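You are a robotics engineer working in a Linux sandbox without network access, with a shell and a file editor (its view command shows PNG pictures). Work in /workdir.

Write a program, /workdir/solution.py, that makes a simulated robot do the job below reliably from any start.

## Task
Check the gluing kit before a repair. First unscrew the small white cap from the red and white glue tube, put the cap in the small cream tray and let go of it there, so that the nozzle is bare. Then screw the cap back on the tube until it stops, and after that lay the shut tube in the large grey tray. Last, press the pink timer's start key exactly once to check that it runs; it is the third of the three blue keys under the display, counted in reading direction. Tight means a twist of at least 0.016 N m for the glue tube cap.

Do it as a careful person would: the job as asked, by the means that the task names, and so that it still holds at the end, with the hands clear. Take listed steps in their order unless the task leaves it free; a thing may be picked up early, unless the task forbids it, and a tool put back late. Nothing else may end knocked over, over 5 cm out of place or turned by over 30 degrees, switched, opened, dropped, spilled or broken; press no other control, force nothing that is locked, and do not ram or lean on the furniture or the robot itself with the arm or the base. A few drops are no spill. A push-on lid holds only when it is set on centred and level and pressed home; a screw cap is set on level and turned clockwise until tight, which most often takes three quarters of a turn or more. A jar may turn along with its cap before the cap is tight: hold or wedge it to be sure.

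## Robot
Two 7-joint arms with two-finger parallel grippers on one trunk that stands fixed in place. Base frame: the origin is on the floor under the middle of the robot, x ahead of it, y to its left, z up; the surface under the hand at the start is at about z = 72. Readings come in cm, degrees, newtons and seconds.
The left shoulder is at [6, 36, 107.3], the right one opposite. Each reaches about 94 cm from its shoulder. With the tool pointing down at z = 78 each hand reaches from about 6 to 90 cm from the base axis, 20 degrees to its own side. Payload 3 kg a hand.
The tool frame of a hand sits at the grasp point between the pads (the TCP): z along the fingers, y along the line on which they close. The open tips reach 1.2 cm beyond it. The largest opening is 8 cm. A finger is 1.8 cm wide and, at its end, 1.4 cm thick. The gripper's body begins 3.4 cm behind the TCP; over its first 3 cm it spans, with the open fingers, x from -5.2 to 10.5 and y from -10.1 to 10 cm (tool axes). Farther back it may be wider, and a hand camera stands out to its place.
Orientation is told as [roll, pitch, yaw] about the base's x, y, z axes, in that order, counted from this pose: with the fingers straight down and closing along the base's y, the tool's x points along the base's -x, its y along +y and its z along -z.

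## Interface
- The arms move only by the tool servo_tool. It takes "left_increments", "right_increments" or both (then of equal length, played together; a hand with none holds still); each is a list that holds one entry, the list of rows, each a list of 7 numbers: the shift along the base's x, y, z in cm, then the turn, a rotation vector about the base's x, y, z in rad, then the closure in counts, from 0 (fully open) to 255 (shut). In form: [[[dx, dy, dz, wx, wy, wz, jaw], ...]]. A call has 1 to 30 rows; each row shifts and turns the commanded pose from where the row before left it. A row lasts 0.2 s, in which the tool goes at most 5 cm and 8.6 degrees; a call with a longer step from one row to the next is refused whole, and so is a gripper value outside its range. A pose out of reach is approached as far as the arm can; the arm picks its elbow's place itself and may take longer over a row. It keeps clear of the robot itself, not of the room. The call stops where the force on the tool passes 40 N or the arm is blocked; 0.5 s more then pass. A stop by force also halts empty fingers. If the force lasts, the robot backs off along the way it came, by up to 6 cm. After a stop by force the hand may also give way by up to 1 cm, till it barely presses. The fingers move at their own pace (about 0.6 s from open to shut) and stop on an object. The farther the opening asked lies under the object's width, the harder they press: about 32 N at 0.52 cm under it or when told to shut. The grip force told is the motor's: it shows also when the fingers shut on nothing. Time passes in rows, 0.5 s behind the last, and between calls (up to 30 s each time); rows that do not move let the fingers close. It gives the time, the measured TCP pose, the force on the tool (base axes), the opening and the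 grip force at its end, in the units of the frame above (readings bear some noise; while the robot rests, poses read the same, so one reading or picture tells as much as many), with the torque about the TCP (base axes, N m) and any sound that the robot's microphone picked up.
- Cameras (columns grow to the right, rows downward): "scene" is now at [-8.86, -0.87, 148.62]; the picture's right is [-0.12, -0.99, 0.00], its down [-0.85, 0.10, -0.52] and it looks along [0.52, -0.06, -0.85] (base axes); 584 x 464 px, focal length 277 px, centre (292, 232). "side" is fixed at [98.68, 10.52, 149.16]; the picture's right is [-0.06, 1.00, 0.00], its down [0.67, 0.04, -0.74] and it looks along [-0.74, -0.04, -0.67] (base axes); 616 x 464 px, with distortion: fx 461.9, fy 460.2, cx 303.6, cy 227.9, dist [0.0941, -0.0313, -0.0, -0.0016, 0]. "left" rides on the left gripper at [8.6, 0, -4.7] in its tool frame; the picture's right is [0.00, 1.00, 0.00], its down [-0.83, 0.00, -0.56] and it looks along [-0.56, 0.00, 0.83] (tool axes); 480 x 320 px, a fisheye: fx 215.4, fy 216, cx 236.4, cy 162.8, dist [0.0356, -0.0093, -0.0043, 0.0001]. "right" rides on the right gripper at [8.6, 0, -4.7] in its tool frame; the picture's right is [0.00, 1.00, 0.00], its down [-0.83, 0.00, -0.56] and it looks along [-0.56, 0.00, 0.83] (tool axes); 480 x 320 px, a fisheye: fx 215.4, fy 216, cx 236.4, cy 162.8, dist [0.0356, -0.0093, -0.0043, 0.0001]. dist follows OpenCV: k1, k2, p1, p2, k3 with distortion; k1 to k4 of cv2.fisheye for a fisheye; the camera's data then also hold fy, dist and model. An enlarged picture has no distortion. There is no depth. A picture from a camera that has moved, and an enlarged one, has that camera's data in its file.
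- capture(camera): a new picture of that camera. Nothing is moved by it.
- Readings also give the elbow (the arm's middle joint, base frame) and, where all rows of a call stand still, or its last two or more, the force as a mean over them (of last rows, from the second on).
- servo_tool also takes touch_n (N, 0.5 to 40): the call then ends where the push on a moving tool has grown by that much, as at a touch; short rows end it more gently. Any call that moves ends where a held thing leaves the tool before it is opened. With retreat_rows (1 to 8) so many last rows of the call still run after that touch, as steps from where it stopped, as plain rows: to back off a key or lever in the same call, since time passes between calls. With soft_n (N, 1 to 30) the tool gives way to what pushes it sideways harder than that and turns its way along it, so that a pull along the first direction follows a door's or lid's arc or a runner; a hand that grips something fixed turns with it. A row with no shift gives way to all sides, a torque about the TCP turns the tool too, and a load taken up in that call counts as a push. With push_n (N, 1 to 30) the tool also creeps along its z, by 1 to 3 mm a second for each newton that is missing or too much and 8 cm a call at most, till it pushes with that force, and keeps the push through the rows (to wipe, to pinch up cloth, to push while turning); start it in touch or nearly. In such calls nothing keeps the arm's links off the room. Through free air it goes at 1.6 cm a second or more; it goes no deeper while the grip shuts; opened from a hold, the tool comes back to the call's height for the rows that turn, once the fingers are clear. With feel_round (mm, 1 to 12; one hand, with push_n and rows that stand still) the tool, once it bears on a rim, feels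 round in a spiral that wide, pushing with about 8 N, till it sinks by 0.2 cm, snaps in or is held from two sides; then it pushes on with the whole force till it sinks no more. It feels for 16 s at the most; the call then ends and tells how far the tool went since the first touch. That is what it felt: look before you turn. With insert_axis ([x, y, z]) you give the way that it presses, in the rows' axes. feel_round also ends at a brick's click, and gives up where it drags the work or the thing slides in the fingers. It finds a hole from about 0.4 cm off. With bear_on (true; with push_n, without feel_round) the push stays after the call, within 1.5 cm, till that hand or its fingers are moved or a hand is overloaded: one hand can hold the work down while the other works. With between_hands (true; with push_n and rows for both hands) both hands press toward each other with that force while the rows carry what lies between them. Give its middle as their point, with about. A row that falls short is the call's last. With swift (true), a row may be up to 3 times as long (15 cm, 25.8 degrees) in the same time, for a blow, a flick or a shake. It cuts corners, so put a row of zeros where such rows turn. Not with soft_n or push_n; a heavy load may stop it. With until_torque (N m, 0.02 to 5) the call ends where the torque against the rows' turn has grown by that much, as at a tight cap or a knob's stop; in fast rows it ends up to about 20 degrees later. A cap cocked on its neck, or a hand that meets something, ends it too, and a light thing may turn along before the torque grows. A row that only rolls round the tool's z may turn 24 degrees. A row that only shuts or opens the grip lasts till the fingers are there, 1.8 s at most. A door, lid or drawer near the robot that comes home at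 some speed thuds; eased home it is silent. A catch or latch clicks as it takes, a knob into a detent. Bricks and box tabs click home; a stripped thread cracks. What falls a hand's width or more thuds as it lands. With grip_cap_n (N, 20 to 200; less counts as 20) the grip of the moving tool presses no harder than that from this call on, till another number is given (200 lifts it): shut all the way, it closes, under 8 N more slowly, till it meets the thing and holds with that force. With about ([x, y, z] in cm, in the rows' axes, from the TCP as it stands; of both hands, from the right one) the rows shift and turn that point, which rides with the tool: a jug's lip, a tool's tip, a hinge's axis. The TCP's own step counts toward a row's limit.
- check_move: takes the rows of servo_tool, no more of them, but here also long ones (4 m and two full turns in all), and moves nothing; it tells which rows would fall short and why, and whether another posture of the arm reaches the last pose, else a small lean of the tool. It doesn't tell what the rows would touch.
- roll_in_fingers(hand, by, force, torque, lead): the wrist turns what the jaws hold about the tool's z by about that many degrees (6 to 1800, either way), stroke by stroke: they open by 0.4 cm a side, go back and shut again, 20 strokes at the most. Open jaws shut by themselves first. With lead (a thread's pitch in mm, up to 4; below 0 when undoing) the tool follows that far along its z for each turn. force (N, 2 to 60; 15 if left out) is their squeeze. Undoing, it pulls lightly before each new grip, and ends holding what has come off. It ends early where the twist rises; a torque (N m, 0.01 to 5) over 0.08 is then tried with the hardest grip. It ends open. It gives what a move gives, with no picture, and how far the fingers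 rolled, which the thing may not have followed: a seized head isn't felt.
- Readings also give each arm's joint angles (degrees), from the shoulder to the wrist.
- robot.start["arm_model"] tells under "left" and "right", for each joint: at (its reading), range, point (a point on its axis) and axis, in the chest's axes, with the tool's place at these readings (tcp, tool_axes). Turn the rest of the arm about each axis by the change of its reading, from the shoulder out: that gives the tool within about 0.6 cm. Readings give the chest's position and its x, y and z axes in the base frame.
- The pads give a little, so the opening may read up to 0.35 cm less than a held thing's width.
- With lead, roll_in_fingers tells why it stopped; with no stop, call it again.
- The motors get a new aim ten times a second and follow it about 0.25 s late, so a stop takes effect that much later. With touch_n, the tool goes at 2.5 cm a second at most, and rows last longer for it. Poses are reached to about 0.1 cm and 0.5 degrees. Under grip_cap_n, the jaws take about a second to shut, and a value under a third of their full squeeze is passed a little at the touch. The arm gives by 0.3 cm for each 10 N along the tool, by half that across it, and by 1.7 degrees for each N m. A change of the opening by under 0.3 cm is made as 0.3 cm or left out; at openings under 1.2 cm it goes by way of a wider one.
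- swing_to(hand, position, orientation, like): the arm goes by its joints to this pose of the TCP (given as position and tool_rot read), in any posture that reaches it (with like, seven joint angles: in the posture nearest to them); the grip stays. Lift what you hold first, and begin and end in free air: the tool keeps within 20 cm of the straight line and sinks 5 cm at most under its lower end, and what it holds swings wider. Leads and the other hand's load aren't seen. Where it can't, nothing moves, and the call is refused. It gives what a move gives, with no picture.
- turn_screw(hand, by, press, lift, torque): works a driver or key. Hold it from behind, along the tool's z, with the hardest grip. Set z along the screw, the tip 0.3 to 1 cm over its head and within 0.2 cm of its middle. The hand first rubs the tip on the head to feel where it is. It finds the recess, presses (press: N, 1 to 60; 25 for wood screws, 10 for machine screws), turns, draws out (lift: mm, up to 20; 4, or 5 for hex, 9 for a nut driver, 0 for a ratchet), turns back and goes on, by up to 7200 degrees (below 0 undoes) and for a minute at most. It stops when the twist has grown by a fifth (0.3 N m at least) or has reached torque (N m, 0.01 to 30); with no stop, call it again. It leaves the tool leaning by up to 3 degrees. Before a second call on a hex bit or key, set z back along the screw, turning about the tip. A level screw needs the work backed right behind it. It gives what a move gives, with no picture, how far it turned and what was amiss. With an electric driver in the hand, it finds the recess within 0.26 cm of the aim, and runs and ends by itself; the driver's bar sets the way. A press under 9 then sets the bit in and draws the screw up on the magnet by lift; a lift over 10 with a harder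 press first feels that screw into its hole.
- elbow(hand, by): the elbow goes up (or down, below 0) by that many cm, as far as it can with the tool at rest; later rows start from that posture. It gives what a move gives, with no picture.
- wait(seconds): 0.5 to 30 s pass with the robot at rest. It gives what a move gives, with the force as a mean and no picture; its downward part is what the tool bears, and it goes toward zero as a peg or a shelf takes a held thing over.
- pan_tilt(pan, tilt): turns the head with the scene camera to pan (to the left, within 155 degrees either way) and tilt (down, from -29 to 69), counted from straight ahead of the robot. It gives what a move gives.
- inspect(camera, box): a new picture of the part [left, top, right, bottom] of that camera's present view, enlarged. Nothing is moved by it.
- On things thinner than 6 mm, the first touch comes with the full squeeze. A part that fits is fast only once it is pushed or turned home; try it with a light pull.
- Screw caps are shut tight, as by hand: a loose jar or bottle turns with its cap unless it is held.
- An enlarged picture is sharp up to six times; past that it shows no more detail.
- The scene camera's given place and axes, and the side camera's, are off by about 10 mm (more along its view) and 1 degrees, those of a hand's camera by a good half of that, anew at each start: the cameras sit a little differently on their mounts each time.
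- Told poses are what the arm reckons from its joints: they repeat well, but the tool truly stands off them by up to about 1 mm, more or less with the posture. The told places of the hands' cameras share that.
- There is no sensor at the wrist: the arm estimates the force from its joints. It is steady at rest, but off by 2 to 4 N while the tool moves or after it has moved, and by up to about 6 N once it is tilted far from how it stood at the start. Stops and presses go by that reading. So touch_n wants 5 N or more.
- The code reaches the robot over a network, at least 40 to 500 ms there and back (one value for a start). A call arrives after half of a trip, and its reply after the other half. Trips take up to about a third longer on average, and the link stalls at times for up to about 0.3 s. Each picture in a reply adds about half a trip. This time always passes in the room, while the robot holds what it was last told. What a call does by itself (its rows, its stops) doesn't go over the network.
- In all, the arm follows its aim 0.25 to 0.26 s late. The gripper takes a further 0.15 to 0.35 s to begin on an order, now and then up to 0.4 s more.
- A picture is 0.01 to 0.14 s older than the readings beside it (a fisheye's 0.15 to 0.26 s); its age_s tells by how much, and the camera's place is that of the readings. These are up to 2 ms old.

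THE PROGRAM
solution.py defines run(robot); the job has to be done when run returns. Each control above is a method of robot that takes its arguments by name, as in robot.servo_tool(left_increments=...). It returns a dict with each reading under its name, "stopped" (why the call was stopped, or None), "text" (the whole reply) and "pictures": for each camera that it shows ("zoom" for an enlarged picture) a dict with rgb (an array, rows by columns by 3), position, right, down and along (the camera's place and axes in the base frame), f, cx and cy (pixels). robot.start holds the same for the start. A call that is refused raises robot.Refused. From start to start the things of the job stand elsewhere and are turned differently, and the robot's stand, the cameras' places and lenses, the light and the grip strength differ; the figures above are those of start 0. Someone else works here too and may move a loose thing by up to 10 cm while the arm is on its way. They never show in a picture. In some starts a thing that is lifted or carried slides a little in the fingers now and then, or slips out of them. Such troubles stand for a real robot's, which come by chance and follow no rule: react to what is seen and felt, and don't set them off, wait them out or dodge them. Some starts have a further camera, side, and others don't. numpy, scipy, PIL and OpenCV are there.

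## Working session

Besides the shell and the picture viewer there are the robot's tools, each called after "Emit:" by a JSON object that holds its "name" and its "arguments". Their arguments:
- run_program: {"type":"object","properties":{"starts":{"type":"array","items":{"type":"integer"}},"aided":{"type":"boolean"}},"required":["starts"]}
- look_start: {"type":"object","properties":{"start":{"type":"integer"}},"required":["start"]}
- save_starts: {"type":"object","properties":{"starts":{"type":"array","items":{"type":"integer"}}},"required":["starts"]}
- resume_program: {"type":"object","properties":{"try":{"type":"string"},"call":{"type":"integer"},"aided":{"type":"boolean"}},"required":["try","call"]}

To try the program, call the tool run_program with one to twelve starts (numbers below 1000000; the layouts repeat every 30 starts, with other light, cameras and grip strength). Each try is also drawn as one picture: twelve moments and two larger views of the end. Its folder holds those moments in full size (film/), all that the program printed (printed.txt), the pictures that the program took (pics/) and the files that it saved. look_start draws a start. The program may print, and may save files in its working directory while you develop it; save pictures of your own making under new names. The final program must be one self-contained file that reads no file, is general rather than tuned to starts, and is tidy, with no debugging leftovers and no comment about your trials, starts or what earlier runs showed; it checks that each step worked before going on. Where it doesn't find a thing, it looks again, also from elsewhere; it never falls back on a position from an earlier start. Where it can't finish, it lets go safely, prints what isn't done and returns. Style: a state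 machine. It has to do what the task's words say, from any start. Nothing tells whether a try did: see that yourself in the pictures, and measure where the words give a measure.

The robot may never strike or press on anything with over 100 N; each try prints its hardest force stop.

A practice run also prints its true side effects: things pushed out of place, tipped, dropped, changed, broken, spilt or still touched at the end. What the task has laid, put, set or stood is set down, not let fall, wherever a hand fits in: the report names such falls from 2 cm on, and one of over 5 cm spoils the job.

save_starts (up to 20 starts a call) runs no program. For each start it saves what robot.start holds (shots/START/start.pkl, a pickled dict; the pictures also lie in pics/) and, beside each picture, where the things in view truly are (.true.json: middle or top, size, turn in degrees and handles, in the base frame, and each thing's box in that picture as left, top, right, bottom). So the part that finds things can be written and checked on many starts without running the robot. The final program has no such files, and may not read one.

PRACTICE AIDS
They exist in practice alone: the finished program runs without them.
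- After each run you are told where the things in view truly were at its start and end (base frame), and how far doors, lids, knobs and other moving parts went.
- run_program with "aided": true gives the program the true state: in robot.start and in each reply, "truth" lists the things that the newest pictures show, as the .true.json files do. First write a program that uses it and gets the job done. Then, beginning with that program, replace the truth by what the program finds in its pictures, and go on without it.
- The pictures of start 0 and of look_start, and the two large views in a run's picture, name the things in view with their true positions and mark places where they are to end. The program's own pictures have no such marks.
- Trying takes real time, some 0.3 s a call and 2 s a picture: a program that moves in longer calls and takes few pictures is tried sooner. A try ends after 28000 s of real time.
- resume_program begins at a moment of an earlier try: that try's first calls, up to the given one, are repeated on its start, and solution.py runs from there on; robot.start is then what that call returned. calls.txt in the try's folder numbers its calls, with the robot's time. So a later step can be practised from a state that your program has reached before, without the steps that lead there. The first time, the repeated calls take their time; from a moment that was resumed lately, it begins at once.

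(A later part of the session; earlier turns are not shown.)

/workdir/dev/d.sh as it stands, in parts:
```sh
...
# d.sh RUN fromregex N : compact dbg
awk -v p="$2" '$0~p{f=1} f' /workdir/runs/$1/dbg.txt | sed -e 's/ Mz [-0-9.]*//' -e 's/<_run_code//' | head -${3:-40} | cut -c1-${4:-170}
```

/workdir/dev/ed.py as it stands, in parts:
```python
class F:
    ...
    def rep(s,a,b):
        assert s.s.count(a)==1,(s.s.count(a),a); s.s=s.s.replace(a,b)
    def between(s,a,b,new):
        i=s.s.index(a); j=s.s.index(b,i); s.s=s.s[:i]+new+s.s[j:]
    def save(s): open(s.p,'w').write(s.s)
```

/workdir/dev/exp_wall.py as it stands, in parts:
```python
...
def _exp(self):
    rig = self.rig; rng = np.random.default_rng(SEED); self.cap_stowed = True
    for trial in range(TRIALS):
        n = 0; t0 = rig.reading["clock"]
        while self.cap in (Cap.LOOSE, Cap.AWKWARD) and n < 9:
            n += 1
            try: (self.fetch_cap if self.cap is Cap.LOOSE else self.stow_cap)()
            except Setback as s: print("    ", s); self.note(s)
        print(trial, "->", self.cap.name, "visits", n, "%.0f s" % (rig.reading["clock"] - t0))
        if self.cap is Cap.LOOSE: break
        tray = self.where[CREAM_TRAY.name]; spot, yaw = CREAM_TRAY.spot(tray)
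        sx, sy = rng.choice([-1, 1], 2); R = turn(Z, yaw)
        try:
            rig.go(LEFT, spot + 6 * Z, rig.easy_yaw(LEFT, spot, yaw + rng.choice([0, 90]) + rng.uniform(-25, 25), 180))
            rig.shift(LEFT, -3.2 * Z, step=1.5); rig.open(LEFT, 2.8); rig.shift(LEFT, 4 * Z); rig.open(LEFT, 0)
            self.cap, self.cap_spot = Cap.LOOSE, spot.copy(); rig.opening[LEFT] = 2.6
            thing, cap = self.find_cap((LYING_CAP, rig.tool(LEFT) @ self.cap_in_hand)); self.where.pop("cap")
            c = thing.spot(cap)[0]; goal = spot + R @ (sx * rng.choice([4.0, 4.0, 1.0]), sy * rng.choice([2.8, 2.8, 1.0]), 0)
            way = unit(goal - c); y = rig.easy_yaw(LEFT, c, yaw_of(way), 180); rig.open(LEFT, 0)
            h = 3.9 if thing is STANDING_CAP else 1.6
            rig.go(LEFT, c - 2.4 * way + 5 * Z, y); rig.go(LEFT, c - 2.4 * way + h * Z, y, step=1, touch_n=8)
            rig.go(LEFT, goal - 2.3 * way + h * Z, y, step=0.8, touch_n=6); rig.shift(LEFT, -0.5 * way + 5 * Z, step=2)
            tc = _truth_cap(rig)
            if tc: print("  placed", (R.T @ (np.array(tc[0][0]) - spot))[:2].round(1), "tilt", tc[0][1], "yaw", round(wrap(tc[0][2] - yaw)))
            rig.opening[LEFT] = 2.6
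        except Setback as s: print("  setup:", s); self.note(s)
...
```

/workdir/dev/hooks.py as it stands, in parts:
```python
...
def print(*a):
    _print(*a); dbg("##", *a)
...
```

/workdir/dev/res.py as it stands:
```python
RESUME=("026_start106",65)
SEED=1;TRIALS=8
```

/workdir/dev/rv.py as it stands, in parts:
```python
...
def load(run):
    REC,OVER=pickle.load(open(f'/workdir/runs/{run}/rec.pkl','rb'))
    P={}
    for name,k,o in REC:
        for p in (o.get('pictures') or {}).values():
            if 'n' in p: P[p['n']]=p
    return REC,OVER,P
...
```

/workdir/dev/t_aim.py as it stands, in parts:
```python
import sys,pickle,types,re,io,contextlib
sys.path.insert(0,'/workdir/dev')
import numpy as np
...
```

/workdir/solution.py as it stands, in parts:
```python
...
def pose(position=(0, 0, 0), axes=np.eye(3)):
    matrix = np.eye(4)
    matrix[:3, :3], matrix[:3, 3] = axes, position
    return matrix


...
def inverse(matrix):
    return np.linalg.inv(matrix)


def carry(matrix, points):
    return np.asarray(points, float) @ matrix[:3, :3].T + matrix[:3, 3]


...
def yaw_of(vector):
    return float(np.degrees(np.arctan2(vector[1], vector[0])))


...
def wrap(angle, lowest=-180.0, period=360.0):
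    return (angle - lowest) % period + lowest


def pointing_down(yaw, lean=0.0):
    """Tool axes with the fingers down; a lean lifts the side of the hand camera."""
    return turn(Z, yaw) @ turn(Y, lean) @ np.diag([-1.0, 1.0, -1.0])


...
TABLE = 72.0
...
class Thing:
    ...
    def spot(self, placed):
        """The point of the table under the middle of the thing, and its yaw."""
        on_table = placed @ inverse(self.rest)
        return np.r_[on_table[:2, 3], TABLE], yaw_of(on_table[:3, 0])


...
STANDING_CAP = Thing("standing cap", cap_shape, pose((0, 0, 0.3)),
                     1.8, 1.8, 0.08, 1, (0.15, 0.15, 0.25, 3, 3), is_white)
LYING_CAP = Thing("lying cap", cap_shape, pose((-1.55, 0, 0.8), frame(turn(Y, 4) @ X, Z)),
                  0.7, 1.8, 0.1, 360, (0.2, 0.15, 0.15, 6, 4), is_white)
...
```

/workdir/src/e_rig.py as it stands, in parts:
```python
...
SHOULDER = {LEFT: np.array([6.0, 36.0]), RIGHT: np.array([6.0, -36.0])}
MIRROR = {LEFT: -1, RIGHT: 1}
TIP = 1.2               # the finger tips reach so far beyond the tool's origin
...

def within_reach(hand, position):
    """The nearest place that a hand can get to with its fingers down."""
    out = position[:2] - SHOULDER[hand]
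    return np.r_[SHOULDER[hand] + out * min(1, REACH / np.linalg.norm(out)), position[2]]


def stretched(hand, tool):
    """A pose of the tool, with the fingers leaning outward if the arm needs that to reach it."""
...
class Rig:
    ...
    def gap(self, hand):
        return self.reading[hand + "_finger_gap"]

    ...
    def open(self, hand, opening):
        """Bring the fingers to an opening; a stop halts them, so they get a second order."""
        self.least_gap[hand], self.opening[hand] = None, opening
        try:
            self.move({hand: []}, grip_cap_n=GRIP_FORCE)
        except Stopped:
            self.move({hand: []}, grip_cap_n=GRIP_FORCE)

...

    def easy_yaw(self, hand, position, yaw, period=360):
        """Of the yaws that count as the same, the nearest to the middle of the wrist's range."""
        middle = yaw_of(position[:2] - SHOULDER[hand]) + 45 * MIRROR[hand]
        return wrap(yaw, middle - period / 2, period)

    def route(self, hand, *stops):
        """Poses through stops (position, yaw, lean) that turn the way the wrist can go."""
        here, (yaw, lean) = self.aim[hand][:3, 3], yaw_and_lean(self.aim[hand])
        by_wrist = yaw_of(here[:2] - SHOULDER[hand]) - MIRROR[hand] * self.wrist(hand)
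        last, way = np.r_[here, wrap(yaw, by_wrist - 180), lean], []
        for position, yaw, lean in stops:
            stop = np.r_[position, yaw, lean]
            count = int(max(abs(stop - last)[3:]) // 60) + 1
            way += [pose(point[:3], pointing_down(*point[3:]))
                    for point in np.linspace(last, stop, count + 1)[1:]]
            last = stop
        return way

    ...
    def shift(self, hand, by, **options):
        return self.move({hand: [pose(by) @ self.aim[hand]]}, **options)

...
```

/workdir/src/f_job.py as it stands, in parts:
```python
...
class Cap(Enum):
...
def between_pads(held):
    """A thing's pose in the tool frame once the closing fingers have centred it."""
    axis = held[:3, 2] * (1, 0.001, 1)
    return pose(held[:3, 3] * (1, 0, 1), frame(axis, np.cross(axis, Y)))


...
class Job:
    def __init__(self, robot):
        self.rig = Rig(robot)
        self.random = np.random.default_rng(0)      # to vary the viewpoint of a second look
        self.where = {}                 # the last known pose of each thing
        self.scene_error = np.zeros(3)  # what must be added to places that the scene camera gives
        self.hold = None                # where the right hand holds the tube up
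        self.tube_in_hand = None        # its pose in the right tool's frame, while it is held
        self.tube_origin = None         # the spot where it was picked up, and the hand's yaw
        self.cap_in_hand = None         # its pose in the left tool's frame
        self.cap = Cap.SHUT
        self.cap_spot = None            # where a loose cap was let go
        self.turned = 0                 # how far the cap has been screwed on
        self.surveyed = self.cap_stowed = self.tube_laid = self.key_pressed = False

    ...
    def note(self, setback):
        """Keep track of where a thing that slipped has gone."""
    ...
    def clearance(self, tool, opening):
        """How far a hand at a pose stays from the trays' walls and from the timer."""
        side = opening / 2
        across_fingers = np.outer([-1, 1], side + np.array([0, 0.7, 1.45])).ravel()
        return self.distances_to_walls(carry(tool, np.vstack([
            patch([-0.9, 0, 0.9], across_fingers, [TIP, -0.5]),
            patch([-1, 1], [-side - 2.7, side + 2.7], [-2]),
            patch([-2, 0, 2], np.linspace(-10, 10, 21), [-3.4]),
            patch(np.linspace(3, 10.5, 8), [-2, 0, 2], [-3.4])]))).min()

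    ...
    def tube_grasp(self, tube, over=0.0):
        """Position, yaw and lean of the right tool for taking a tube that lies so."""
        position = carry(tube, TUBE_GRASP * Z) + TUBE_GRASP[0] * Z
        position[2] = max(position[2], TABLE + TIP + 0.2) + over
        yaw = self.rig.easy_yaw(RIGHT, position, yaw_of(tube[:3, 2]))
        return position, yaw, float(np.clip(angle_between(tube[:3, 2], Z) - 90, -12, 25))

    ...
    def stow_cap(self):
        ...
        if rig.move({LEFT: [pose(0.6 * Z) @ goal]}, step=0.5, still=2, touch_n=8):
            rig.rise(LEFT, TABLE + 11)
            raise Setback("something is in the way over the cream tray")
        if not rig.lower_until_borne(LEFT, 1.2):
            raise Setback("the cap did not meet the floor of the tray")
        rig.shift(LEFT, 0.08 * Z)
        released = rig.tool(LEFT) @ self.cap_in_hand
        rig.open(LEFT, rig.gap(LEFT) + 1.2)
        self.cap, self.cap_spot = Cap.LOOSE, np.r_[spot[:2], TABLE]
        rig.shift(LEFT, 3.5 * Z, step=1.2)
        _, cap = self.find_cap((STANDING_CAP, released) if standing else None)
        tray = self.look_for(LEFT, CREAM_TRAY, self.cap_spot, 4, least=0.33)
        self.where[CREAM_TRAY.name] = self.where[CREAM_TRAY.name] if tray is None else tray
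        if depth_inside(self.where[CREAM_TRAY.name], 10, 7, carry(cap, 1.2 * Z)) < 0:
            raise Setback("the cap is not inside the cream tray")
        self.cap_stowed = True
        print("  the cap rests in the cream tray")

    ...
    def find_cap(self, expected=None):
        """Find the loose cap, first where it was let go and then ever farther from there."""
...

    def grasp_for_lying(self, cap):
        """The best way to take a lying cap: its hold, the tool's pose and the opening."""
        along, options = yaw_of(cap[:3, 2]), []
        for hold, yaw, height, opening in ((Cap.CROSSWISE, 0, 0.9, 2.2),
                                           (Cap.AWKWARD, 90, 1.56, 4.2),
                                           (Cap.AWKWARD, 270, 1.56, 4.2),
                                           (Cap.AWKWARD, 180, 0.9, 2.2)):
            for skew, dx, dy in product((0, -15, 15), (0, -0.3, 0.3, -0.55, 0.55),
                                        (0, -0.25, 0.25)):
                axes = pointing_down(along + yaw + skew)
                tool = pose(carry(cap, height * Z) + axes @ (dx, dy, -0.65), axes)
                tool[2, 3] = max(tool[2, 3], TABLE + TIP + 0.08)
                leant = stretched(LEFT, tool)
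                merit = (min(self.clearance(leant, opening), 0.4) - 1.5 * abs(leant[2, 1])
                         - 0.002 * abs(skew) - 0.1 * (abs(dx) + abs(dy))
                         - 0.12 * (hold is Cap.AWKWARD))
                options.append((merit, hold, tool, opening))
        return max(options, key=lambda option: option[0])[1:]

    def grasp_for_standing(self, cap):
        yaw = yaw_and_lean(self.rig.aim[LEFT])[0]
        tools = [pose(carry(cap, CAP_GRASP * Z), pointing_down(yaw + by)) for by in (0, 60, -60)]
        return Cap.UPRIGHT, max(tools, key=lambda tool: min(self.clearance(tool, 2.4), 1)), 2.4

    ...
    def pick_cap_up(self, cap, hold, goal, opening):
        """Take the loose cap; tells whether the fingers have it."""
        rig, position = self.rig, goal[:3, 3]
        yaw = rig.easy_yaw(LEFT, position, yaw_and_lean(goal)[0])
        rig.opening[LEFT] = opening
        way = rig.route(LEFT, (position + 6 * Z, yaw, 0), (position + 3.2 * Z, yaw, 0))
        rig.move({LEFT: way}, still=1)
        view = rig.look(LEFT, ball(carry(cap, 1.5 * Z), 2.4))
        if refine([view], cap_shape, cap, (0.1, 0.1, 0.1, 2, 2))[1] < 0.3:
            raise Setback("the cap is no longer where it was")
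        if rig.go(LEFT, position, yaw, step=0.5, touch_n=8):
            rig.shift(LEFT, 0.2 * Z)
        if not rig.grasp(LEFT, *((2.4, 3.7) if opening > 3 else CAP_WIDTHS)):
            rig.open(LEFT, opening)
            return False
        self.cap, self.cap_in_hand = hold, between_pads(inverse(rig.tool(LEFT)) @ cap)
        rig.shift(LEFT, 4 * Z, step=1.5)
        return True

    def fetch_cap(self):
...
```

```bash
cd /workdir; grep -v "^   fit" runs/039_start106/dbg.txt | awk '/placed \[ 2.9/{f=1} /2 -> AWK/{f=0} f' | sed -e 's/ | R .*Mz [-0-9.]*//' -e 's/<_run_code//' -e 's/tube \[[^]]*\] t[0-9]* y[-0-9.]*//' | grep -v "spin<\|lower_until\|go<view_cap\|make_room" | awk '{k=$0; sub(/^[0-9]+ pic [0-9]+ /,"",k); if(k!=p) print; p=k}' | head -75 | cut -c1-130
```

```text
##   placed [ 2.9 -1.9] tilt 97 yaw 83
115 154.3 shift<rise L L [52.68  0.31 90.01] y2 j42 g 2.6 F [ 0.6 -0.4 -0.6]  
116 155.5 go<find_cap L L [53.25  0.25 93.03] y16 j55 g 2.6 F [-0.9  0.5 -0.1]  
117 pic 11 left look<find_cap   cap [54.7, -0.8, 72.8] t97 y99.0
118 157.2 go<find_cap L L [54.58 -0.96 84.12] y10 j51 g 2.6 F [-0.4 -1.4  1. ]  
120 pic 12 left look<view_cap   cap [54.7, -0.8, 72.8] t97 y99.0
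123 161.6 open<drag L L [54.53 -0.96 80.52] y-50 j-2 g 0.0 F [ 0.5 -0.6 -0.4]  
124 163.6 go<drag L L [54.7  -0.48 77.14] y-105 j-48 g 0.0 F [-1.1 -1.5  0.2]  
125 165.5 go<drag L L [54.66 -0.49 75.14] y-105 j-47 g 0.0 F [ 0.  -0.7  0.2]  
130 172.0 drag<drag_cap_clear L L [52.27 -0.52 74.68] y-105 j-44 g 0.0 F [ 2.8 -0.4  6.7]  
131 173.0 shift<drag L L [52.13 -0.45 78.43] y-105 j-46 g 0.0 F [ 0.7 -0.1 -0.7]  
133 pic 14 left look<view_cap   cap [53.4, -0.9, 72.8] t97 y97.0
##      the fingers could not get round the cap where it lay
136 178.1 open<drag L L [53.14 -0.66 80.54] y-165 j-101 g 0.0 F [-0.7 -1.  -0.3]  
137 181.5 go<drag L L [53.4  -1.05 77.08] y-60 j-8 g 0.0 F [ 0.  -1.2  0.9]  
138 183.3 go<drag L L [53.37 -1.04 75.07] y-60 j-7 g 0.0 F [-0.1 -0.2  0.8]  
143 189.7 drag<drag_cap_clear L L [51.03 -1.05 74.69] y-60 j-5 g 0.0 F [ 1.5 -0.3  7. ]  
144 190.7 shift<drag L L [50.91 -1.   78.36] y-60 j-6 g 0.0 F [ 0.1 -0.2  0.4]  
146 pic 16 left look<view_cap   cap [51.2, -0.9, 72.8] t97 y97.0
##      the fingers could not get round the cap where it lay
149 195.9 pick_cap_up<fetch_cap L L [51.2  -0.77 76.61] y-83 j-25 g 4.2 F [-0.5 -0.1  0.4]  
150 pic 18 left look<pick_cap_up   cap [51.2, -0.9, 72.8] t97 y97.0
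151 198.0 go<pick_cap_up L L [51.25 -0.77 73.52] y-83 j-24 g 4.2 F [-0.1 -0.7  3.1]  
152 199.4 open<grasp L L [51.19 -0.81 73.53] y-83 j-24 g 3.17 F [-0.1 -0.8  3.3]  
153 200.6 shift<pick_cap_up L L [51.24 -0.76 77.37] y-83 j-25 g 3.17 F [-0.1 -1.3 -0.6]  
154 201.5 shift<rise L L [51.23 -0.69 83.02] y-83 j-28 g 3.17 F [-1.  -0.5 -1. ]  
155 202.5 go<approach L L [51.65 -0.65 83.03] y-75 j-21 g 3.17 F [-1.  -0.9  0. ]  
156 pic 19 left look<look_for   cap [51.6, -0.8, 82.4] t94 y105.0
157 204.0 stow_cap<_exp L L [51.29  0.27 76.49] y-75 j-19 g 3.17 F [-0.1 -1.  -0.2]  
158 206.0 stow_cap<_exp L L [51.32  0.32 74.16] y-75 j-18 g 3.17 F [-0.2 -0.6  0.4]  
165 213.8 shift<stow_cap L L [51.37  0.24 73.52] y-75 j-18 g 3.17 F [-1.2  0.5  5.8]  
166 215.2 open<stow_cap L L [51.33  0.26 73.53] y-75 j-18 g 4.39 F [-0.4 -0.4  1. ]  
167 216.3 shift<stow_cap L L [51.37  0.27 76.84] y-75 j-19 g 4.39 F [ 0.  -1.   0.9]  
168 217.9 shift<rise L L [51.34  0.29 90.03] y-75 j-26 g 4.39 F [ 0.8  0.4 -0.4]  
169 221.1 go<find_cap L L [53.34  0.28 92.98] y20 j62 g 4.39 F [ 0.1 -1.1 -0.4]  
170 pic 20 left look<find_cap   cap [51.3, 0.2, 72.8] t97 y105.0
171 222.8 go<find_cap L L [51.37  0.04 83.99] y10 j56 g 4.39 F [-0.4 -0.4  0.9]  
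173 pic 21 left look<view_cap   cap [51.3, 0.2, 72.8] t97 y105.0
176 pic 23 left look<look_for   cap [51.3, 0.2, 72.8] t97 y105.0
##   the cap rests in the cream tray
177 227.3 pick_cap_up<fetch_cap L L [51.36  0.32 76.51] y-74 j-14 g 4.08 F [-0.2 -1.2 -0.4]  
178 pic 24 left look<pick_cap_up   cap [51.3, 0.2, 72.8] t97 y105.0
179 229.8 go<pick_cap_up L L [51.39  0.33 73.54] y-74 j-13 g 4.08 F [-0.3  0.3  0.7] stopped in row 7 (left hand): the force on th
180 230.9 go<pick_cap_up  L [51.39  0.33 73.55] y-74 j-13 g 4.08 F [-0.3  0.2  0.6]  
181 231.7 shift<pick_cap_up L L [51.38  0.35 73.73] y-74 j-13 g 4.08 F [0.  0.3 0. ]  
182 233.2 open<grasp L L [51.38  0.35 73.72] y-74 j-13 g 3.15 F [ 0.1  0.4 -0.1]  
183 234.4 shift<pick_cap_up L L [51.4   0.38 77.7 ] y-74 j-15 g 3.15 F [ 0.5 -2.  -0.1]  
184 235.4 shift<rise L L [51.36  0.32 82.95] y-74 j-18 g 3.15 F [-0.3 -0.3 -0.1]  
185 236.4 go<approach L L [51.49 -0.79 82.99] y-75 j-18 g 3.15 F [-0.4 -0.8 -0.2]  
186 pic 25 left look<look_for   cap [51.5, -0.9, 82.1] t96 y105.0
187 237.9 stow_cap<_exp L L [51.36  0.29 76.47] y-75 j-15 g 3.15 F [-1.  -0.9  0.1]  
188 239.9 stow_cap<_exp L L [51.42  0.27 74.19] y-75 j-14 g 3.15 F [ 0.3 -1.3  0.2]  
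193 245.4 shift<stow_cap L L [51.36  0.26 73.72] y-75 j-14 g 3.15 F [-0.3 -0.9  3.2]  
194 246.6 open<stow_cap L L [51.34  0.25 73.61] y-75 j-14 g 4.35 F [ 0.  -1.1  1.4]  
195 247.7 shift<stow_cap L L [51.35  0.27 77.09] y-75 j-16 g 4.35 F [-1.5 -1.4 -0.4]  
196 249.3 shift<rise L L [51.38  0.29 89.94] y-75 j-24 g 4.35 F [0.7 0.  0.1]  
197 252.1 go<find_cap L L [53.31  0.22 92.97] y5 j49 g 4.35 F [ 1.3 -0.5  0. ]  
198 pic 26 left look<find_cap   cap [51.3, 0.1, 72.8] t97 y105.0
199 253.8 go<find_cap L L [51.01  0.53 83.98] y10 j59 g 4.35 F [-0.4  0.1  1.1]  
201 pic 27 left look<view_cap   cap [51.3, 0.1, 72.8] t97 y105.0
204 pic 29 left look<look_for   cap [51.3, 0.1, 72.8] t97 y105.0
##   the cap rests in the cream tray
205 258.5 pick_cap_up<fetch_cap L L [51.35  0.16 76.52] y-75 j-11 g 4.35 F [-0.2 -0.2  0.4]  
206 pic 30 left look<pick_cap_up   cap [51.3, 0.1, 72.8] t97 y105.0
207 260.6 go<pick_cap_up L L [51.31  0.18 73.52] y-75 j-10 g 4.33 F [-2.6  1.9  5.8]  
208 262.2 open<grasp L L [51.36  0.17 73.52] y-75 j-10 g 3.19 F [-2.3  1.7  5.8]  
209 263.4 shift<pick_cap_up L L [51.33  0.21 77.3 ] y-75 j-12 g 3.19 F [ 0.1 -0.4 -0.8]  
210 264.4 shift<rise L L [51.27  0.16 82.99] y-75 j-16 g 3.19 F [ 0.2 -0.9 -1. ]  
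211 265.3 go<approach L L [51.52 -0.71 83.02] y-75 j-15 g 3.19 F [-1.  -0.8  0.3]  
212 pic 31 left look<look_for   cap [51.5, -0.8, 82.4] t95 y105.0
213 266.8 stow_cap<_exp L L [51.38  0.24 76.52] y-75 j-11 g 3.19 F [-0.8 -0.3  0.8]  
214 268.8 stow_cap<_exp L L [51.38  0.25 74.14] y-75 j-10 g 3.19 F [-0.3 -0.2  0.1]  
220 275.4 shift<stow_cap L L [51.33  0.25 73.52] y-75 j-9 g 3.19 F [-0.4  0.5  2.9]  
221 276.6 open<stow_cap L L [51.32  0.25 73.52] y-75 j-9 g 4.39 F [-0.  -0.1  0.7]  
222 277.8 shift<stow_cap L L [51.28  0.27 76.94] y-75 j-11 g 4.39 F [-0.3 -0.4  0. ]  
```

```bash
cd /workdir; cat > /tmp/e.py <<'EOF'
import sys; sys.path.insert(0,'/workdir/dev')
from ed import F
f=F('src/e_rig.py')
f.between('    def easy_yaw(self','    def route(self','')
f.rep('''def within_reach(hand, position):''','''def easiest_yaw(hand, position):
    """The yaw of a hand at a position with its wrist in the middle of its range."""
    return yaw_of(position[:2] - SHOULDER[hand]) + 45 * MIRROR[hand]


def easy_yaw(hand, position, yaw, period=360):
    """Of the yaws that count as the same, the nearest to the easiest."""
    return wrap(yaw, easiest_yaw(hand, position) - period / 2, period)


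def within_reach(hand, position):''')
f.save()
f=F('src/f_job.py')
f.s=f.s.replace('self.rig.easy_yaw(','easy_yaw(').replace('rig.easy_yaw(','easy_yaw(')
f.rep('np.linspace(-10, 10, 21), [-3.4])','np.linspace(-10, 10, 21), [-3.9])')
f.rep('[-2, 0, 2], [-3.4])]','[-2, 0, 2], [-3.9])]')
f.between('    def grasp_for_lying(self, cap):','    def grasp_for_standing','''    def grasp_for_lying(self, cap):
        """The best way to take a lying cap: its hold, the tool's pose and the opening."""
        along, easiest, options = yaw_of(cap[:3, 2]), easiest_yaw(LEFT, cap[:3, 3]), []
        grips = ((Cap.CROSSWISE, 0, 0.9, 2.2), (Cap.AWKWARD, 180, 0.9, 2.2),
                 (Cap.AWKWARD, 90, 1.56, 4.2), (Cap.AWKWARD, 270, 1.56, 4.2))
        for hold, yaw, height, opening in grips[:1] if self.cap_laid_anew else grips:
            for skew, dx, dy in product((0, -15, 15), (0, -0.3, 0.3, -0.55, 0.55),
                                        (0, -0.25, 0.25)):
                axes = pointing_down(along + yaw + skew)
                tool = pose(carry(cap, height * Z) + axes @ (dx, dy, -0.65), axes)
                tool[2, 3] = max(tool[2, 3], TABLE + TIP + 0.08)
                leant = stretched(LEFT, tool)
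                strain = max(abs(wrap(along + yaw + skew - easiest)) - 150, 0)
                merit = (min(self.clearance(leant, opening), 0.4) - 1.5 * abs(leant[2, 1])
                         - 0.02 * strain - 0.002 * abs(skew) - 0.1 * (abs(dx) + abs(dy))
                         - 0.12 * (hold is Cap.AWKWARD))
                options.append((merit, hold, tool, opening))
        return max(options, key=lambda option: option[0])[1:]

''')
f.rep('''        self.cap_spot = None            # where a loose cap was let go
''','''        self.cap_spot = None            # where a loose cap was let go
        self.cap_laid_anew = False      # it was put down so that it can be taken by its sides
''')
f.rep('''        self.cap, self.cap_spot = Cap.LOOSE, np.r_[spot[:2], TABLE]
        rig.shift(LEFT, 3.5 * Z, step=1.2)
        _, cap = self.find_cap((STANDING_CAP, released) if standing else None)
''','''        self.cap, self.cap_spot = Cap.LOOSE, np.r_[spot[:2], TABLE]
        self.cap_laid_anew = not standing
        rig.shift(LEFT, 3.5 * Z, step=1.2)
        _, cap = self.find_cap((STANDING_CAP if standing else LYING_CAP, released))
''')
f.rep('''        self.cap, self.cap_in_hand = hold, between_pads(inverse(rig.tool(LEFT)) @ cap)
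        rig.shift(LEFT, 4 * Z, step=1.5)
        return True''','''        self.cap, self.cap_in_hand = hold, between_pads(inverse(rig.tool(LEFT)) @ cap)
        self.cap_laid_anew = False
        rig.shift(LEFT, 4 * Z, step=1.5)
        return True''')
f.save()
f=F('dev/exp_wall.py')
f.s=f.s.replace('rig.easy_yaw(','easy_yaw(')
f.rep('self.cap_stowed = True','self.cap_stowed = True; self.cap_laid_anew = False')
f.rep('rig.open(LEFT, 2.8)','rig.open(LEFT, rig.gap(LEFT) + 1.3)')
f.rep('if self.cap is Cap.LOOSE: break','if self.cap in (Cap.LOOSE, Cap.AWKWARD): break')
f.rep('except Setback as s: print("    ", s); self.note(s)','except Setback as s:\n                print("    ", s); self.note(s)\n                if "not to be seen" in str(s): n += 4')
f.rep('h = 3.9 if','h = 4.1 if'); f.rep('goal - 2.3 * way + h * Z','goal - (2.3 if h < 2 else 1.0) * way + h * Z')
f.save()
f=F('dev/faults.py'); f.s=f.s.replace('rig.easy_yaw(','easy_yaw('); f.save()
EOF
python3 /tmp/e.py; dev/build.sh; awk 'length>100' solution.py; printf 'RESUME=("026_start106",65)\nSEED=2;TRIALS=10\n' > dev/res.py; dev/build.sh dev/hooks.py dev/res.py dev/exp_wall.py
```

```text
1809 solution.py
1913 solution.py
```

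Emit:
{"name": "resume_program", "arguments": {"try": "026_start106", "call": 65, "aided": true}}

```text
start 106: the program ran to its end; ended at 807 s after 571 calls; force stops 2, the hardest at 40 N; side effects: screw tray was pushed out of place; glue tube is still touched; picture: runs/040_start106/film.png
truly, at the start (base frame, cm): glue tube middle [43.0, 9.9, 72.8], turned -90.0 degrees; glue tube cap middle [36.8, 9.8, 73.3], turned -90.0 degrees; screw tray top [51.3, -0.1, 72.2], turned -165.0 degrees; scrap tray top [46.3, -20.9, 72.2], turned 89.0 degrees; timer start key middle [55.4, 30.0, 74.3], slid to -0.0 (shut 0.0, open 0.2); timer minute key middle [55.4, 34.0, 74.3], slid to -0.0 (shut 0.0, open 0.2); timer second key middle [55.4, 32.0, 74.3], slid to -0.0 (shut 0.0, open 0.2); pink kitchen timer middle [58.0, 32.0, 74.3], turned -90.0 degrees; test lamp cord middle [73.2, 36.9, 74.7]; scrap tray middle [46.3, -20.9, 74.5], turned 89.0 degrees; screw tray middle [51.3, -0.1, 72.9], turned -165.0 degrees; test lamp plug middle [78.4, 28.0, 76.5], turned -86.0 degrees; soldering iron plug middle [78.8, 23.0, 76.5], turned -86.0 degrees; power strip middle [79.1, 19.2, 73.6], turned -86.0 degrees; test lamp holder middle [77.0, 55.0, 75.1], turned -90.0 degrees; power strip switch middle [79.6, 11.8, 75.4], turned to -0.0 degrees (shut 0.0, open 24.0)
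truly, at the end (base frame, cm): glue tube middle [47.5, -31.1, 86.7], turned 166.0 degrees; glue tube cap middle [64.0, -9.5, 72.8], turned -93.0 degrees; screw tray top [60.6, -6.8, 72.2], turned 176.0 degrees; scrap tray top [46.2, -22.8, 72.2], turned 84.0 degrees; screw tray middle [60.6, -6.8, 72.9], turned 176.0 degrees; scrap tray middle [46.2, -22.8, 74.5], turned 84.0 degrees; red-ringed circuit board middle [83.5, -5.1, 72.7], turned -84.0 degrees; blue notebook cover middle [75.5, -26.4, 72.5], turned to -0.0 degrees (shut 0.0, open 180.0); blue notebook middle [75.6, -26.5, 72.2], turned -72.0 degrees; power strip switch middle [79.6, 11.8, 75.4], turned to -0.0 degrees (shut 0.0, open 24.0); blue mains tester middle [66.5, -42.6, 72.7], turned -87.0 degrees; circuit board shard middle [90.0, 1.7, 72.1], turned -85.0 degrees; small square circuit board middle [93.5, -7.0, 72.4], turned -62.0 degrees; yellow notebook cover middle [78.9, -38.2, 72.8], turned to -0.0 degrees (shut 0.0, open 180.0); yellow notebook middle [78.9, -38.3, 72.5], turned -80.0 degrees; soldering iron stand middle [88.8, 10.9, 73.5], turned -122.0 degrees
truly, parts that move: timer start key slides from 0 (shut) to 2 (open) mm: -0 at the start, -0 to -0 on the way, -0 at the end; timer minute key slides from 0 (shut) to 2 (open) mm: -0 at the start, -0 to -0 on the way, -0 at the end; timer second key slides from 0 (shut) to 2 (open) mm: -0 at the start, -0 to -0 on the way, -0 at the end; power strip switch turns from 0 (shut) to 24 (open) degrees: -0 at the start, -0 to -0 on the way, -0 at the end; blue notebook cover turns from 0 (shut) to 180 (open) degrees: -0 at the start, -0 to -0 on the way, -0 at the end; yellow notebook cover turns from 0 (shut) to 180 (open) degrees: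 -0 at the start, -0 to -0 on the way, -0 at the end
0 -> UPRIGHT visits 1 6 s
  placed [3.5 0.2] tilt 97 yaw -112
1 -> CROSSWISE visits 1 15 s
  placed [ 0.3 -0.8] tilt 97 yaw -1
2 -> CROSSWISE visits 1 16 s
  placed [ 1.6 -1.1] tilt 97 yaw 14
3 -> CROSSWISE visits 1 16 s
  placed [-0.8  0.5] tilt 97 yaw -83
  the cap rests in the cream tray
4 -> CROSSWISE visits 3 46 s
  placed [0.4 0.5] tilt 97 yaw -102
5 -> CROSSWISE visits 1 20 s
  placed [ 2.  -0.1] tilt 97 yaw 69
     the fingers could not get round the cap where it lay
  the cap rests in the cream tray
6 -> CROSSWISE visits 4 71 s
  placed [ 1.4 -0.7] tilt 97 yaw -149
  the cap rests in the cream tray
7 -> CROSSWISE visits 3 48 s
  placed [-0.1 -1.5] tilt 97 yaw 174
8 -> CROSSWISE visits 1 19 s
  placed [ 4.3 -3. ] tilt 97 yaw -102
     the fingers could not get round the cap where it lay
     the fingers could not get round the cap where it lay
     the fingers could not get round the cap where it lay
     the fingers could not get round the cap where it lay
     the fingers could not get round the cap where it lay
     the fingers could not get round the cap where it lay
     the move was stopped: stopped in row 3 (left hand): the force on the tool passed its limit at 40 N (the readings are from after the stop); the commanded pose is now the measured one
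     the fingers could not get round the cap where it lay
     the fingers could not get round the cap where it lay
9 -> LOOSE visits 9 263 s
```

```bash
cd /workdir; python3 - <<'EOF'
import pickle,numpy as np
REC,OVER=pickle.load(open('runs/040_start106/rec.pkl','rb'))
last=None
for n,(name,k,o) in enumerate(REC):
    t={x['name']:x for x in o.get('truth') or [] if 'centre' in x}
    if 'screw tray' in t:
        c=(tuple(np.round(t['screw tray']['centre'][:2],1)),t['screw tray'].get('yaw'))
        if last is None or np.linalg.norm(np.subtract(c[0],last[0]))>0.25: print(n+65,[float(v) for v in c[0]],c[1]); last=c
EOF
grep -n "placed\|stopped in row.*40 N" runs/040_start106/dbg.txt | cut -c1-60 | tr '\n' ';'; echo; grep -v "^   fit" runs/040_start106/dbg.txt | awk '/8 -> CROSS/{f=1} f' | sed -e 's/ | R .*Mz [-0-9.]*//' -e 's/<_run_code//' -e 's/tube \[[^]]*\] t[0-9]* y[-0-9.]*//' | grep -v "spin<\|lower_until\|go<view_cap\|make_room\|open<drag" | awk '{k=$0; sub(/^[0-9]+ pic [0-9]+ /,"",k); if(k!=p) print; p=k}' | sed -n 8,62p | cut -c1-130
```

```text
65 [51.3, -0.1] -165.0
113 [51.2, -0.9] -164.0
143 [52.2, -1.2] -165.0
164 [52.0, -0.6] -167.0
175 [52.3, -0.8] -167.0
220 [52.3, -1.1] -167.0
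235 [53.5, -1.3] -168.0
271 [53.9, -1.6] -168.0
346 [53.8, -1.3] -168.0
402 [52.9, -1.1] -168.0
437 [54.9, -1.8] -167.0
460 [55.2, -1.9] -166.0
462 [56.7, -3.6] -174.0
475 [59.0, -4.5] 179.0
497 [60.7, -5.3] 175.0
518 [60.6, -6.3] 176.0
588 [60.6, -6.6] 176.0
620 [60.5, -6.9] 177.0
34:##   placed [3.5 0.2] tilt 97 yaw -112;81:##   placed [ 0.3 -0.8] tilt 97 yaw -1;127:##   placed [ 1.6 -1.1] tilt 97 yaw 14;175:##   placed [-0.8  0.5] tilt 97 yaw -83;291:##   placed [0.4 0.5] tilt 97 yaw -102;355:##   placed [ 2.  -0.1] tilt 97 yaw 69;476:##   placed [ 1.4 -0.7] tilt 97 yaw -149;574:##   placed [-0.1 -1.5] tilt 97 yaw 174;636:##   placed [ 4.3 -3. ] tilt 97 yaw -102;870:588 746.9 drag<drag_cap_clear L L [62.09 -8.7  74.69] y-;872:##      the move was stopped: stopped in row 3 (left han;894:600 762.2 go<pick_cap_up L L [63.24 -9.05 75.03] y-2 j48;928:620 787.9 go<pick_cap_up L L [63.02 -9.37 74.99] y178 j-;
434 536.7 open<_exp L L [54.11 -1.13 80.51] y-63 j-3 g 0.0 F [-0.2 -0.6 -0.4]  
435 538.3 go<_exp L L [52.76  0.04 77.  ] y-27 j30 g 0.0 F [ 0.6 -0.5  0.1]  
436 540.2 go<_exp L L [52.74 -0.01 73.65] y-28 j31 g 0.0 F [-0.3 -1.2 -0.8]  
437 542.5 go<_exp L L [56.56 -1.98 73.59] y-28 j28 g 0.0 F [-0.5 -0.7 -0.6]  
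438 543.7 shift<_exp L L [56.1  -1.67 78.59] y-28 j28 g 0.0 F [ 0.2 -1.6 -1.4]  
439 pic 83 left _truth_cap<_exp   cap [58.9, -3.2, 72.8] t97 y-90.0
##   placed [ 4.3 -3. ] tilt 97 yaw -102
440 545.2 shift<rise L L [56.12 -1.69 90.09] y-28 j23 g 2.6 F [0.7 0.3 0. ]  
441 546.1 go<find_cap L L [56.9  -1.06 93.03] y-25 j23 g 2.6 F [ 0.9 -0.8 -1. ]  
442 pic 84 left look<find_cap   cap [58.9, -3.2, 72.8] t97 y-90.0
443 548.2 go<find_cap L L [58.76 -3.   84.  ] y10 j59 g 2.6 F [ 0.1 -1.1  0.3]  
445 pic 85 left look<view_cap   cap [58.9, -3.2, 72.8] t97 y-90.0
448 552.8 pick_cap_up<fetch_cap L L [58.82 -2.76 76.44] y-90 j-29 g 4.2 F [0.9 1.7 0.3]  
449 pic 87 left look<pick_cap_up   cap [58.9, -3.2, 72.8] t97 y-90.0
450 554.7 go<pick_cap_up L L [58.93 -2.82 74.98] y-90 j-29 g 4.2 F [ 0.5 -0.2  1.5] stopped in row 6 (left hand): the force on the
451 555.7 go<pick_cap_up  L [58.95 -2.7  75.  ] y-90 j-29 g 4.2 F [ 0.9 -0.1  1. ]  
452 556.5 shift<pick_cap_up L L [58.83 -2.72 75.21] y-90 j-29 g 4.2 F [ 1.  -0.3  0.4]  
453 558.7 open<grasp L L [58.83 -2.72 75.2 ] y-90 j-29 g 0.0 F [ 1.  -0.3  0.4]  
454 559.9 open<pick_cap_up L L [58.83 -2.72 75.2 ] y-90 j-29 g 4.22 F [ 1.1 -0.3  0.4]  
455 560.7 shift<rise L L [58.88 -2.63 76.98] y-90 j-29 g 4.22 F [ 0.9 -0.1  0.1]  
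457 564.0 go<drag L L [57.19 -2.32 76.99] y-105 j-42 g 0.0 F [ 0.5 -0.9  0.4]  
458 565.8 go<drag L L [57.18 -2.33 75.05] y-105 j-42 g 0.0 F [ 0.5 -0.8 -0.6]  
462 571.1 drag<drag_cap_clear L L [58.51 -4.51 74.64] y-105 j-42 g 0.0 F [-1.4  1.9  3.9]  
463 572.1 shift<drag L L [58.46 -4.44 78.51] y-105 j-43 g 0.0 F [ 0.4 -1.  -0.2]  
465 pic 88 left look<view_cap   cap [60.5, -5.4, 72.8] t97 y-90.0
##      the fingers could not get round the cap where it lay
469 579.8 go<drag L L [58.69 -5.99 77.04] y-90 j-29 g 0.0 F [ 0.  -0.7  0. ]  
470 581.6 go<drag L L [58.65 -5.92 75.03] y-90 j-29 g 0.0 F [ 0.4 -0.3 -0.2]  
475 588.0 drag<drag_cap_clear L L [60.83 -7.22 74.67] y-90 j-31 g 0.0 F [-2.   0.7  5.4]  
476 589.2 shift<drag L L [60.87 -7.22 78.35] y-90 j-31 g 0.0 F [-0.1 -1.2 -0.2]  
478 pic 90 left look<view_cap   cap [62.6, -6.7, 72.8] t97 y-91.0
##      the fingers could not get round the cap where it lay
481 597.6 pick_cap_up<fetch_cap L L [61.9  -6.54 76.7 ] y-0 j50 g 2.2 F [ 0.  -1.1 -0.1]  
482 pic 92 left look<pick_cap_up   cap [62.6, -6.7, 72.8] t97 y-91.0
483 599.5 go<pick_cap_up L L [61.95 -6.68 74.99] y-0 j50 g 2.2 F [ 0.6 -1.3  0.3] stopped in row 6 (left hand): the force on the t
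484 600.6 go<pick_cap_up  L [61.95 -6.67 74.99] y-0 j50 g 2.2 F [ 0.7 -1.5  0.3]  
485 601.4 shift<pick_cap_up L L [61.92 -6.56 75.11] y-0 j50 g 2.2 F [-0.2 -1.3 -1.6]  
486 602.9 open<grasp L L [61.93 -6.61 75.18] y-0 j50 g 0.0 F [ 0.  -1.5 -1.6]  
487 604.1 open<pick_cap_up L L [61.93 -6.61 75.18] y-0 j50 g 2.2 F [ 0.  -1.4 -1.6]  
488 605.0 shift<rise L L [61.89 -6.56 77.16] y-0 j50 g 2.2 F [ 0.1 -1.3 -1.3]  
490 611.4 go<drag L L [60.8  -6.08 77.17] y-150 j-86 g 0.0 F [ 0.3 -1.1  0.4]  
491 613.1 go<drag L L [60.77 -6.06 75.15] y-150 j-86 g 0.0 F [-0.4 -2.  -0.5]  
497 620.8 drag<drag_cap_clear L L [62.68 -7.37 74.67] y-150 j-89 g 0.0 F [-7.8  2.   8.5]  
498 621.7 shift<drag L L [62.93 -7.31 78.24] y-150 j-89 g 0.0 F [-0.7 -0.6 -1.5]  
500 pic 93 left look<view_cap   cap [64.1, -7.8, 72.8] t97 y-89.0
##      the fingers could not get round the cap where it lay
503 631.0 pick_cap_up<fetch_cap L L [63.41 -7.67 76.61] y1 j50 g 2.2 F [ 0.1 -0.7  1. ]  
504 pic 95 left look<pick_cap_up   cap [64.1, -7.8, 72.8] t97 y-89.0
505 633.0 go<pick_cap_up L L [63.38 -7.82 75.01] y1 j50 g 2.2 F [-0.4 -0.8  0.1] stopped in row 6 (left hand): the force on the to
506 634.0 go<pick_cap_up  L [63.45 -7.69 75.03] y1 j50 g 2.2 F [-0.7 -0.4  0.4]  
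507 634.8 shift<pick_cap_up L L [63.46 -7.71 75.16] y1 j50 g 2.2 F [-0.6 -0.5 -0.2]  
508 636.4 open<grasp L L [63.46 -7.72 75.17] y1 j50 g 0.0 F [-0.6 -0.6 -0.3]  
509 637.5 open<pick_cap_up L L [63.45 -7.72 75.17] y1 j50 g 2.2 F [-0.6 -0.6 -0.3]  
510 638.4 shift<rise L L [63.39 -7.66 76.99] y1 j50 g 2.2 F [-0.8  0.2  0. ]  
512 644.8 go<drag L L [62.23 -7.38 77.02] y-150 j-89 g 0.0 F [ 1.5 -1.4  0.2]  
```

```bash
cd /workdir; ls src dev; wc -l src/*; cat dev/build.sh
```

```text
dev:
S.py
aided1.py
build.sh
d.sh
dev_last.py
dv.py
ed.py
exp_seat.py
exp_wall.py
faults.py
fing.pkl
fing.py
fing2.py
hooks.py
last.sh
logv.py
mont.py
reach.py
res.py
rv.py
seatlog.py
summ.py
t_aim.py
t_aim2.py
t_cap.py
t_near.py
t_search.py
tub.py
u.py
v1.py
v2.py
v3.py
x1.py

src:
a_geometry.py
b_fit.py
c_shapes.py
d_search.py
e_rig.py
f_job.py
   85 src/a_geometry.py
  191 src/b_fit.py
  123 src/c_shapes.py
  183 src/d_search.py
  254 src/e_rig.py
  973 src/f_job.py
 1809 total
#!/bin/bash
# usage: build.sh [extra files...]   (no args: the clean program)
cd /workdir; cat src/*.py "$@" > solution.py; python3 -m py_compile solution.py && python3 -m pyflakes solution.py 2>/dev/null | head; wc -l solution.py
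```

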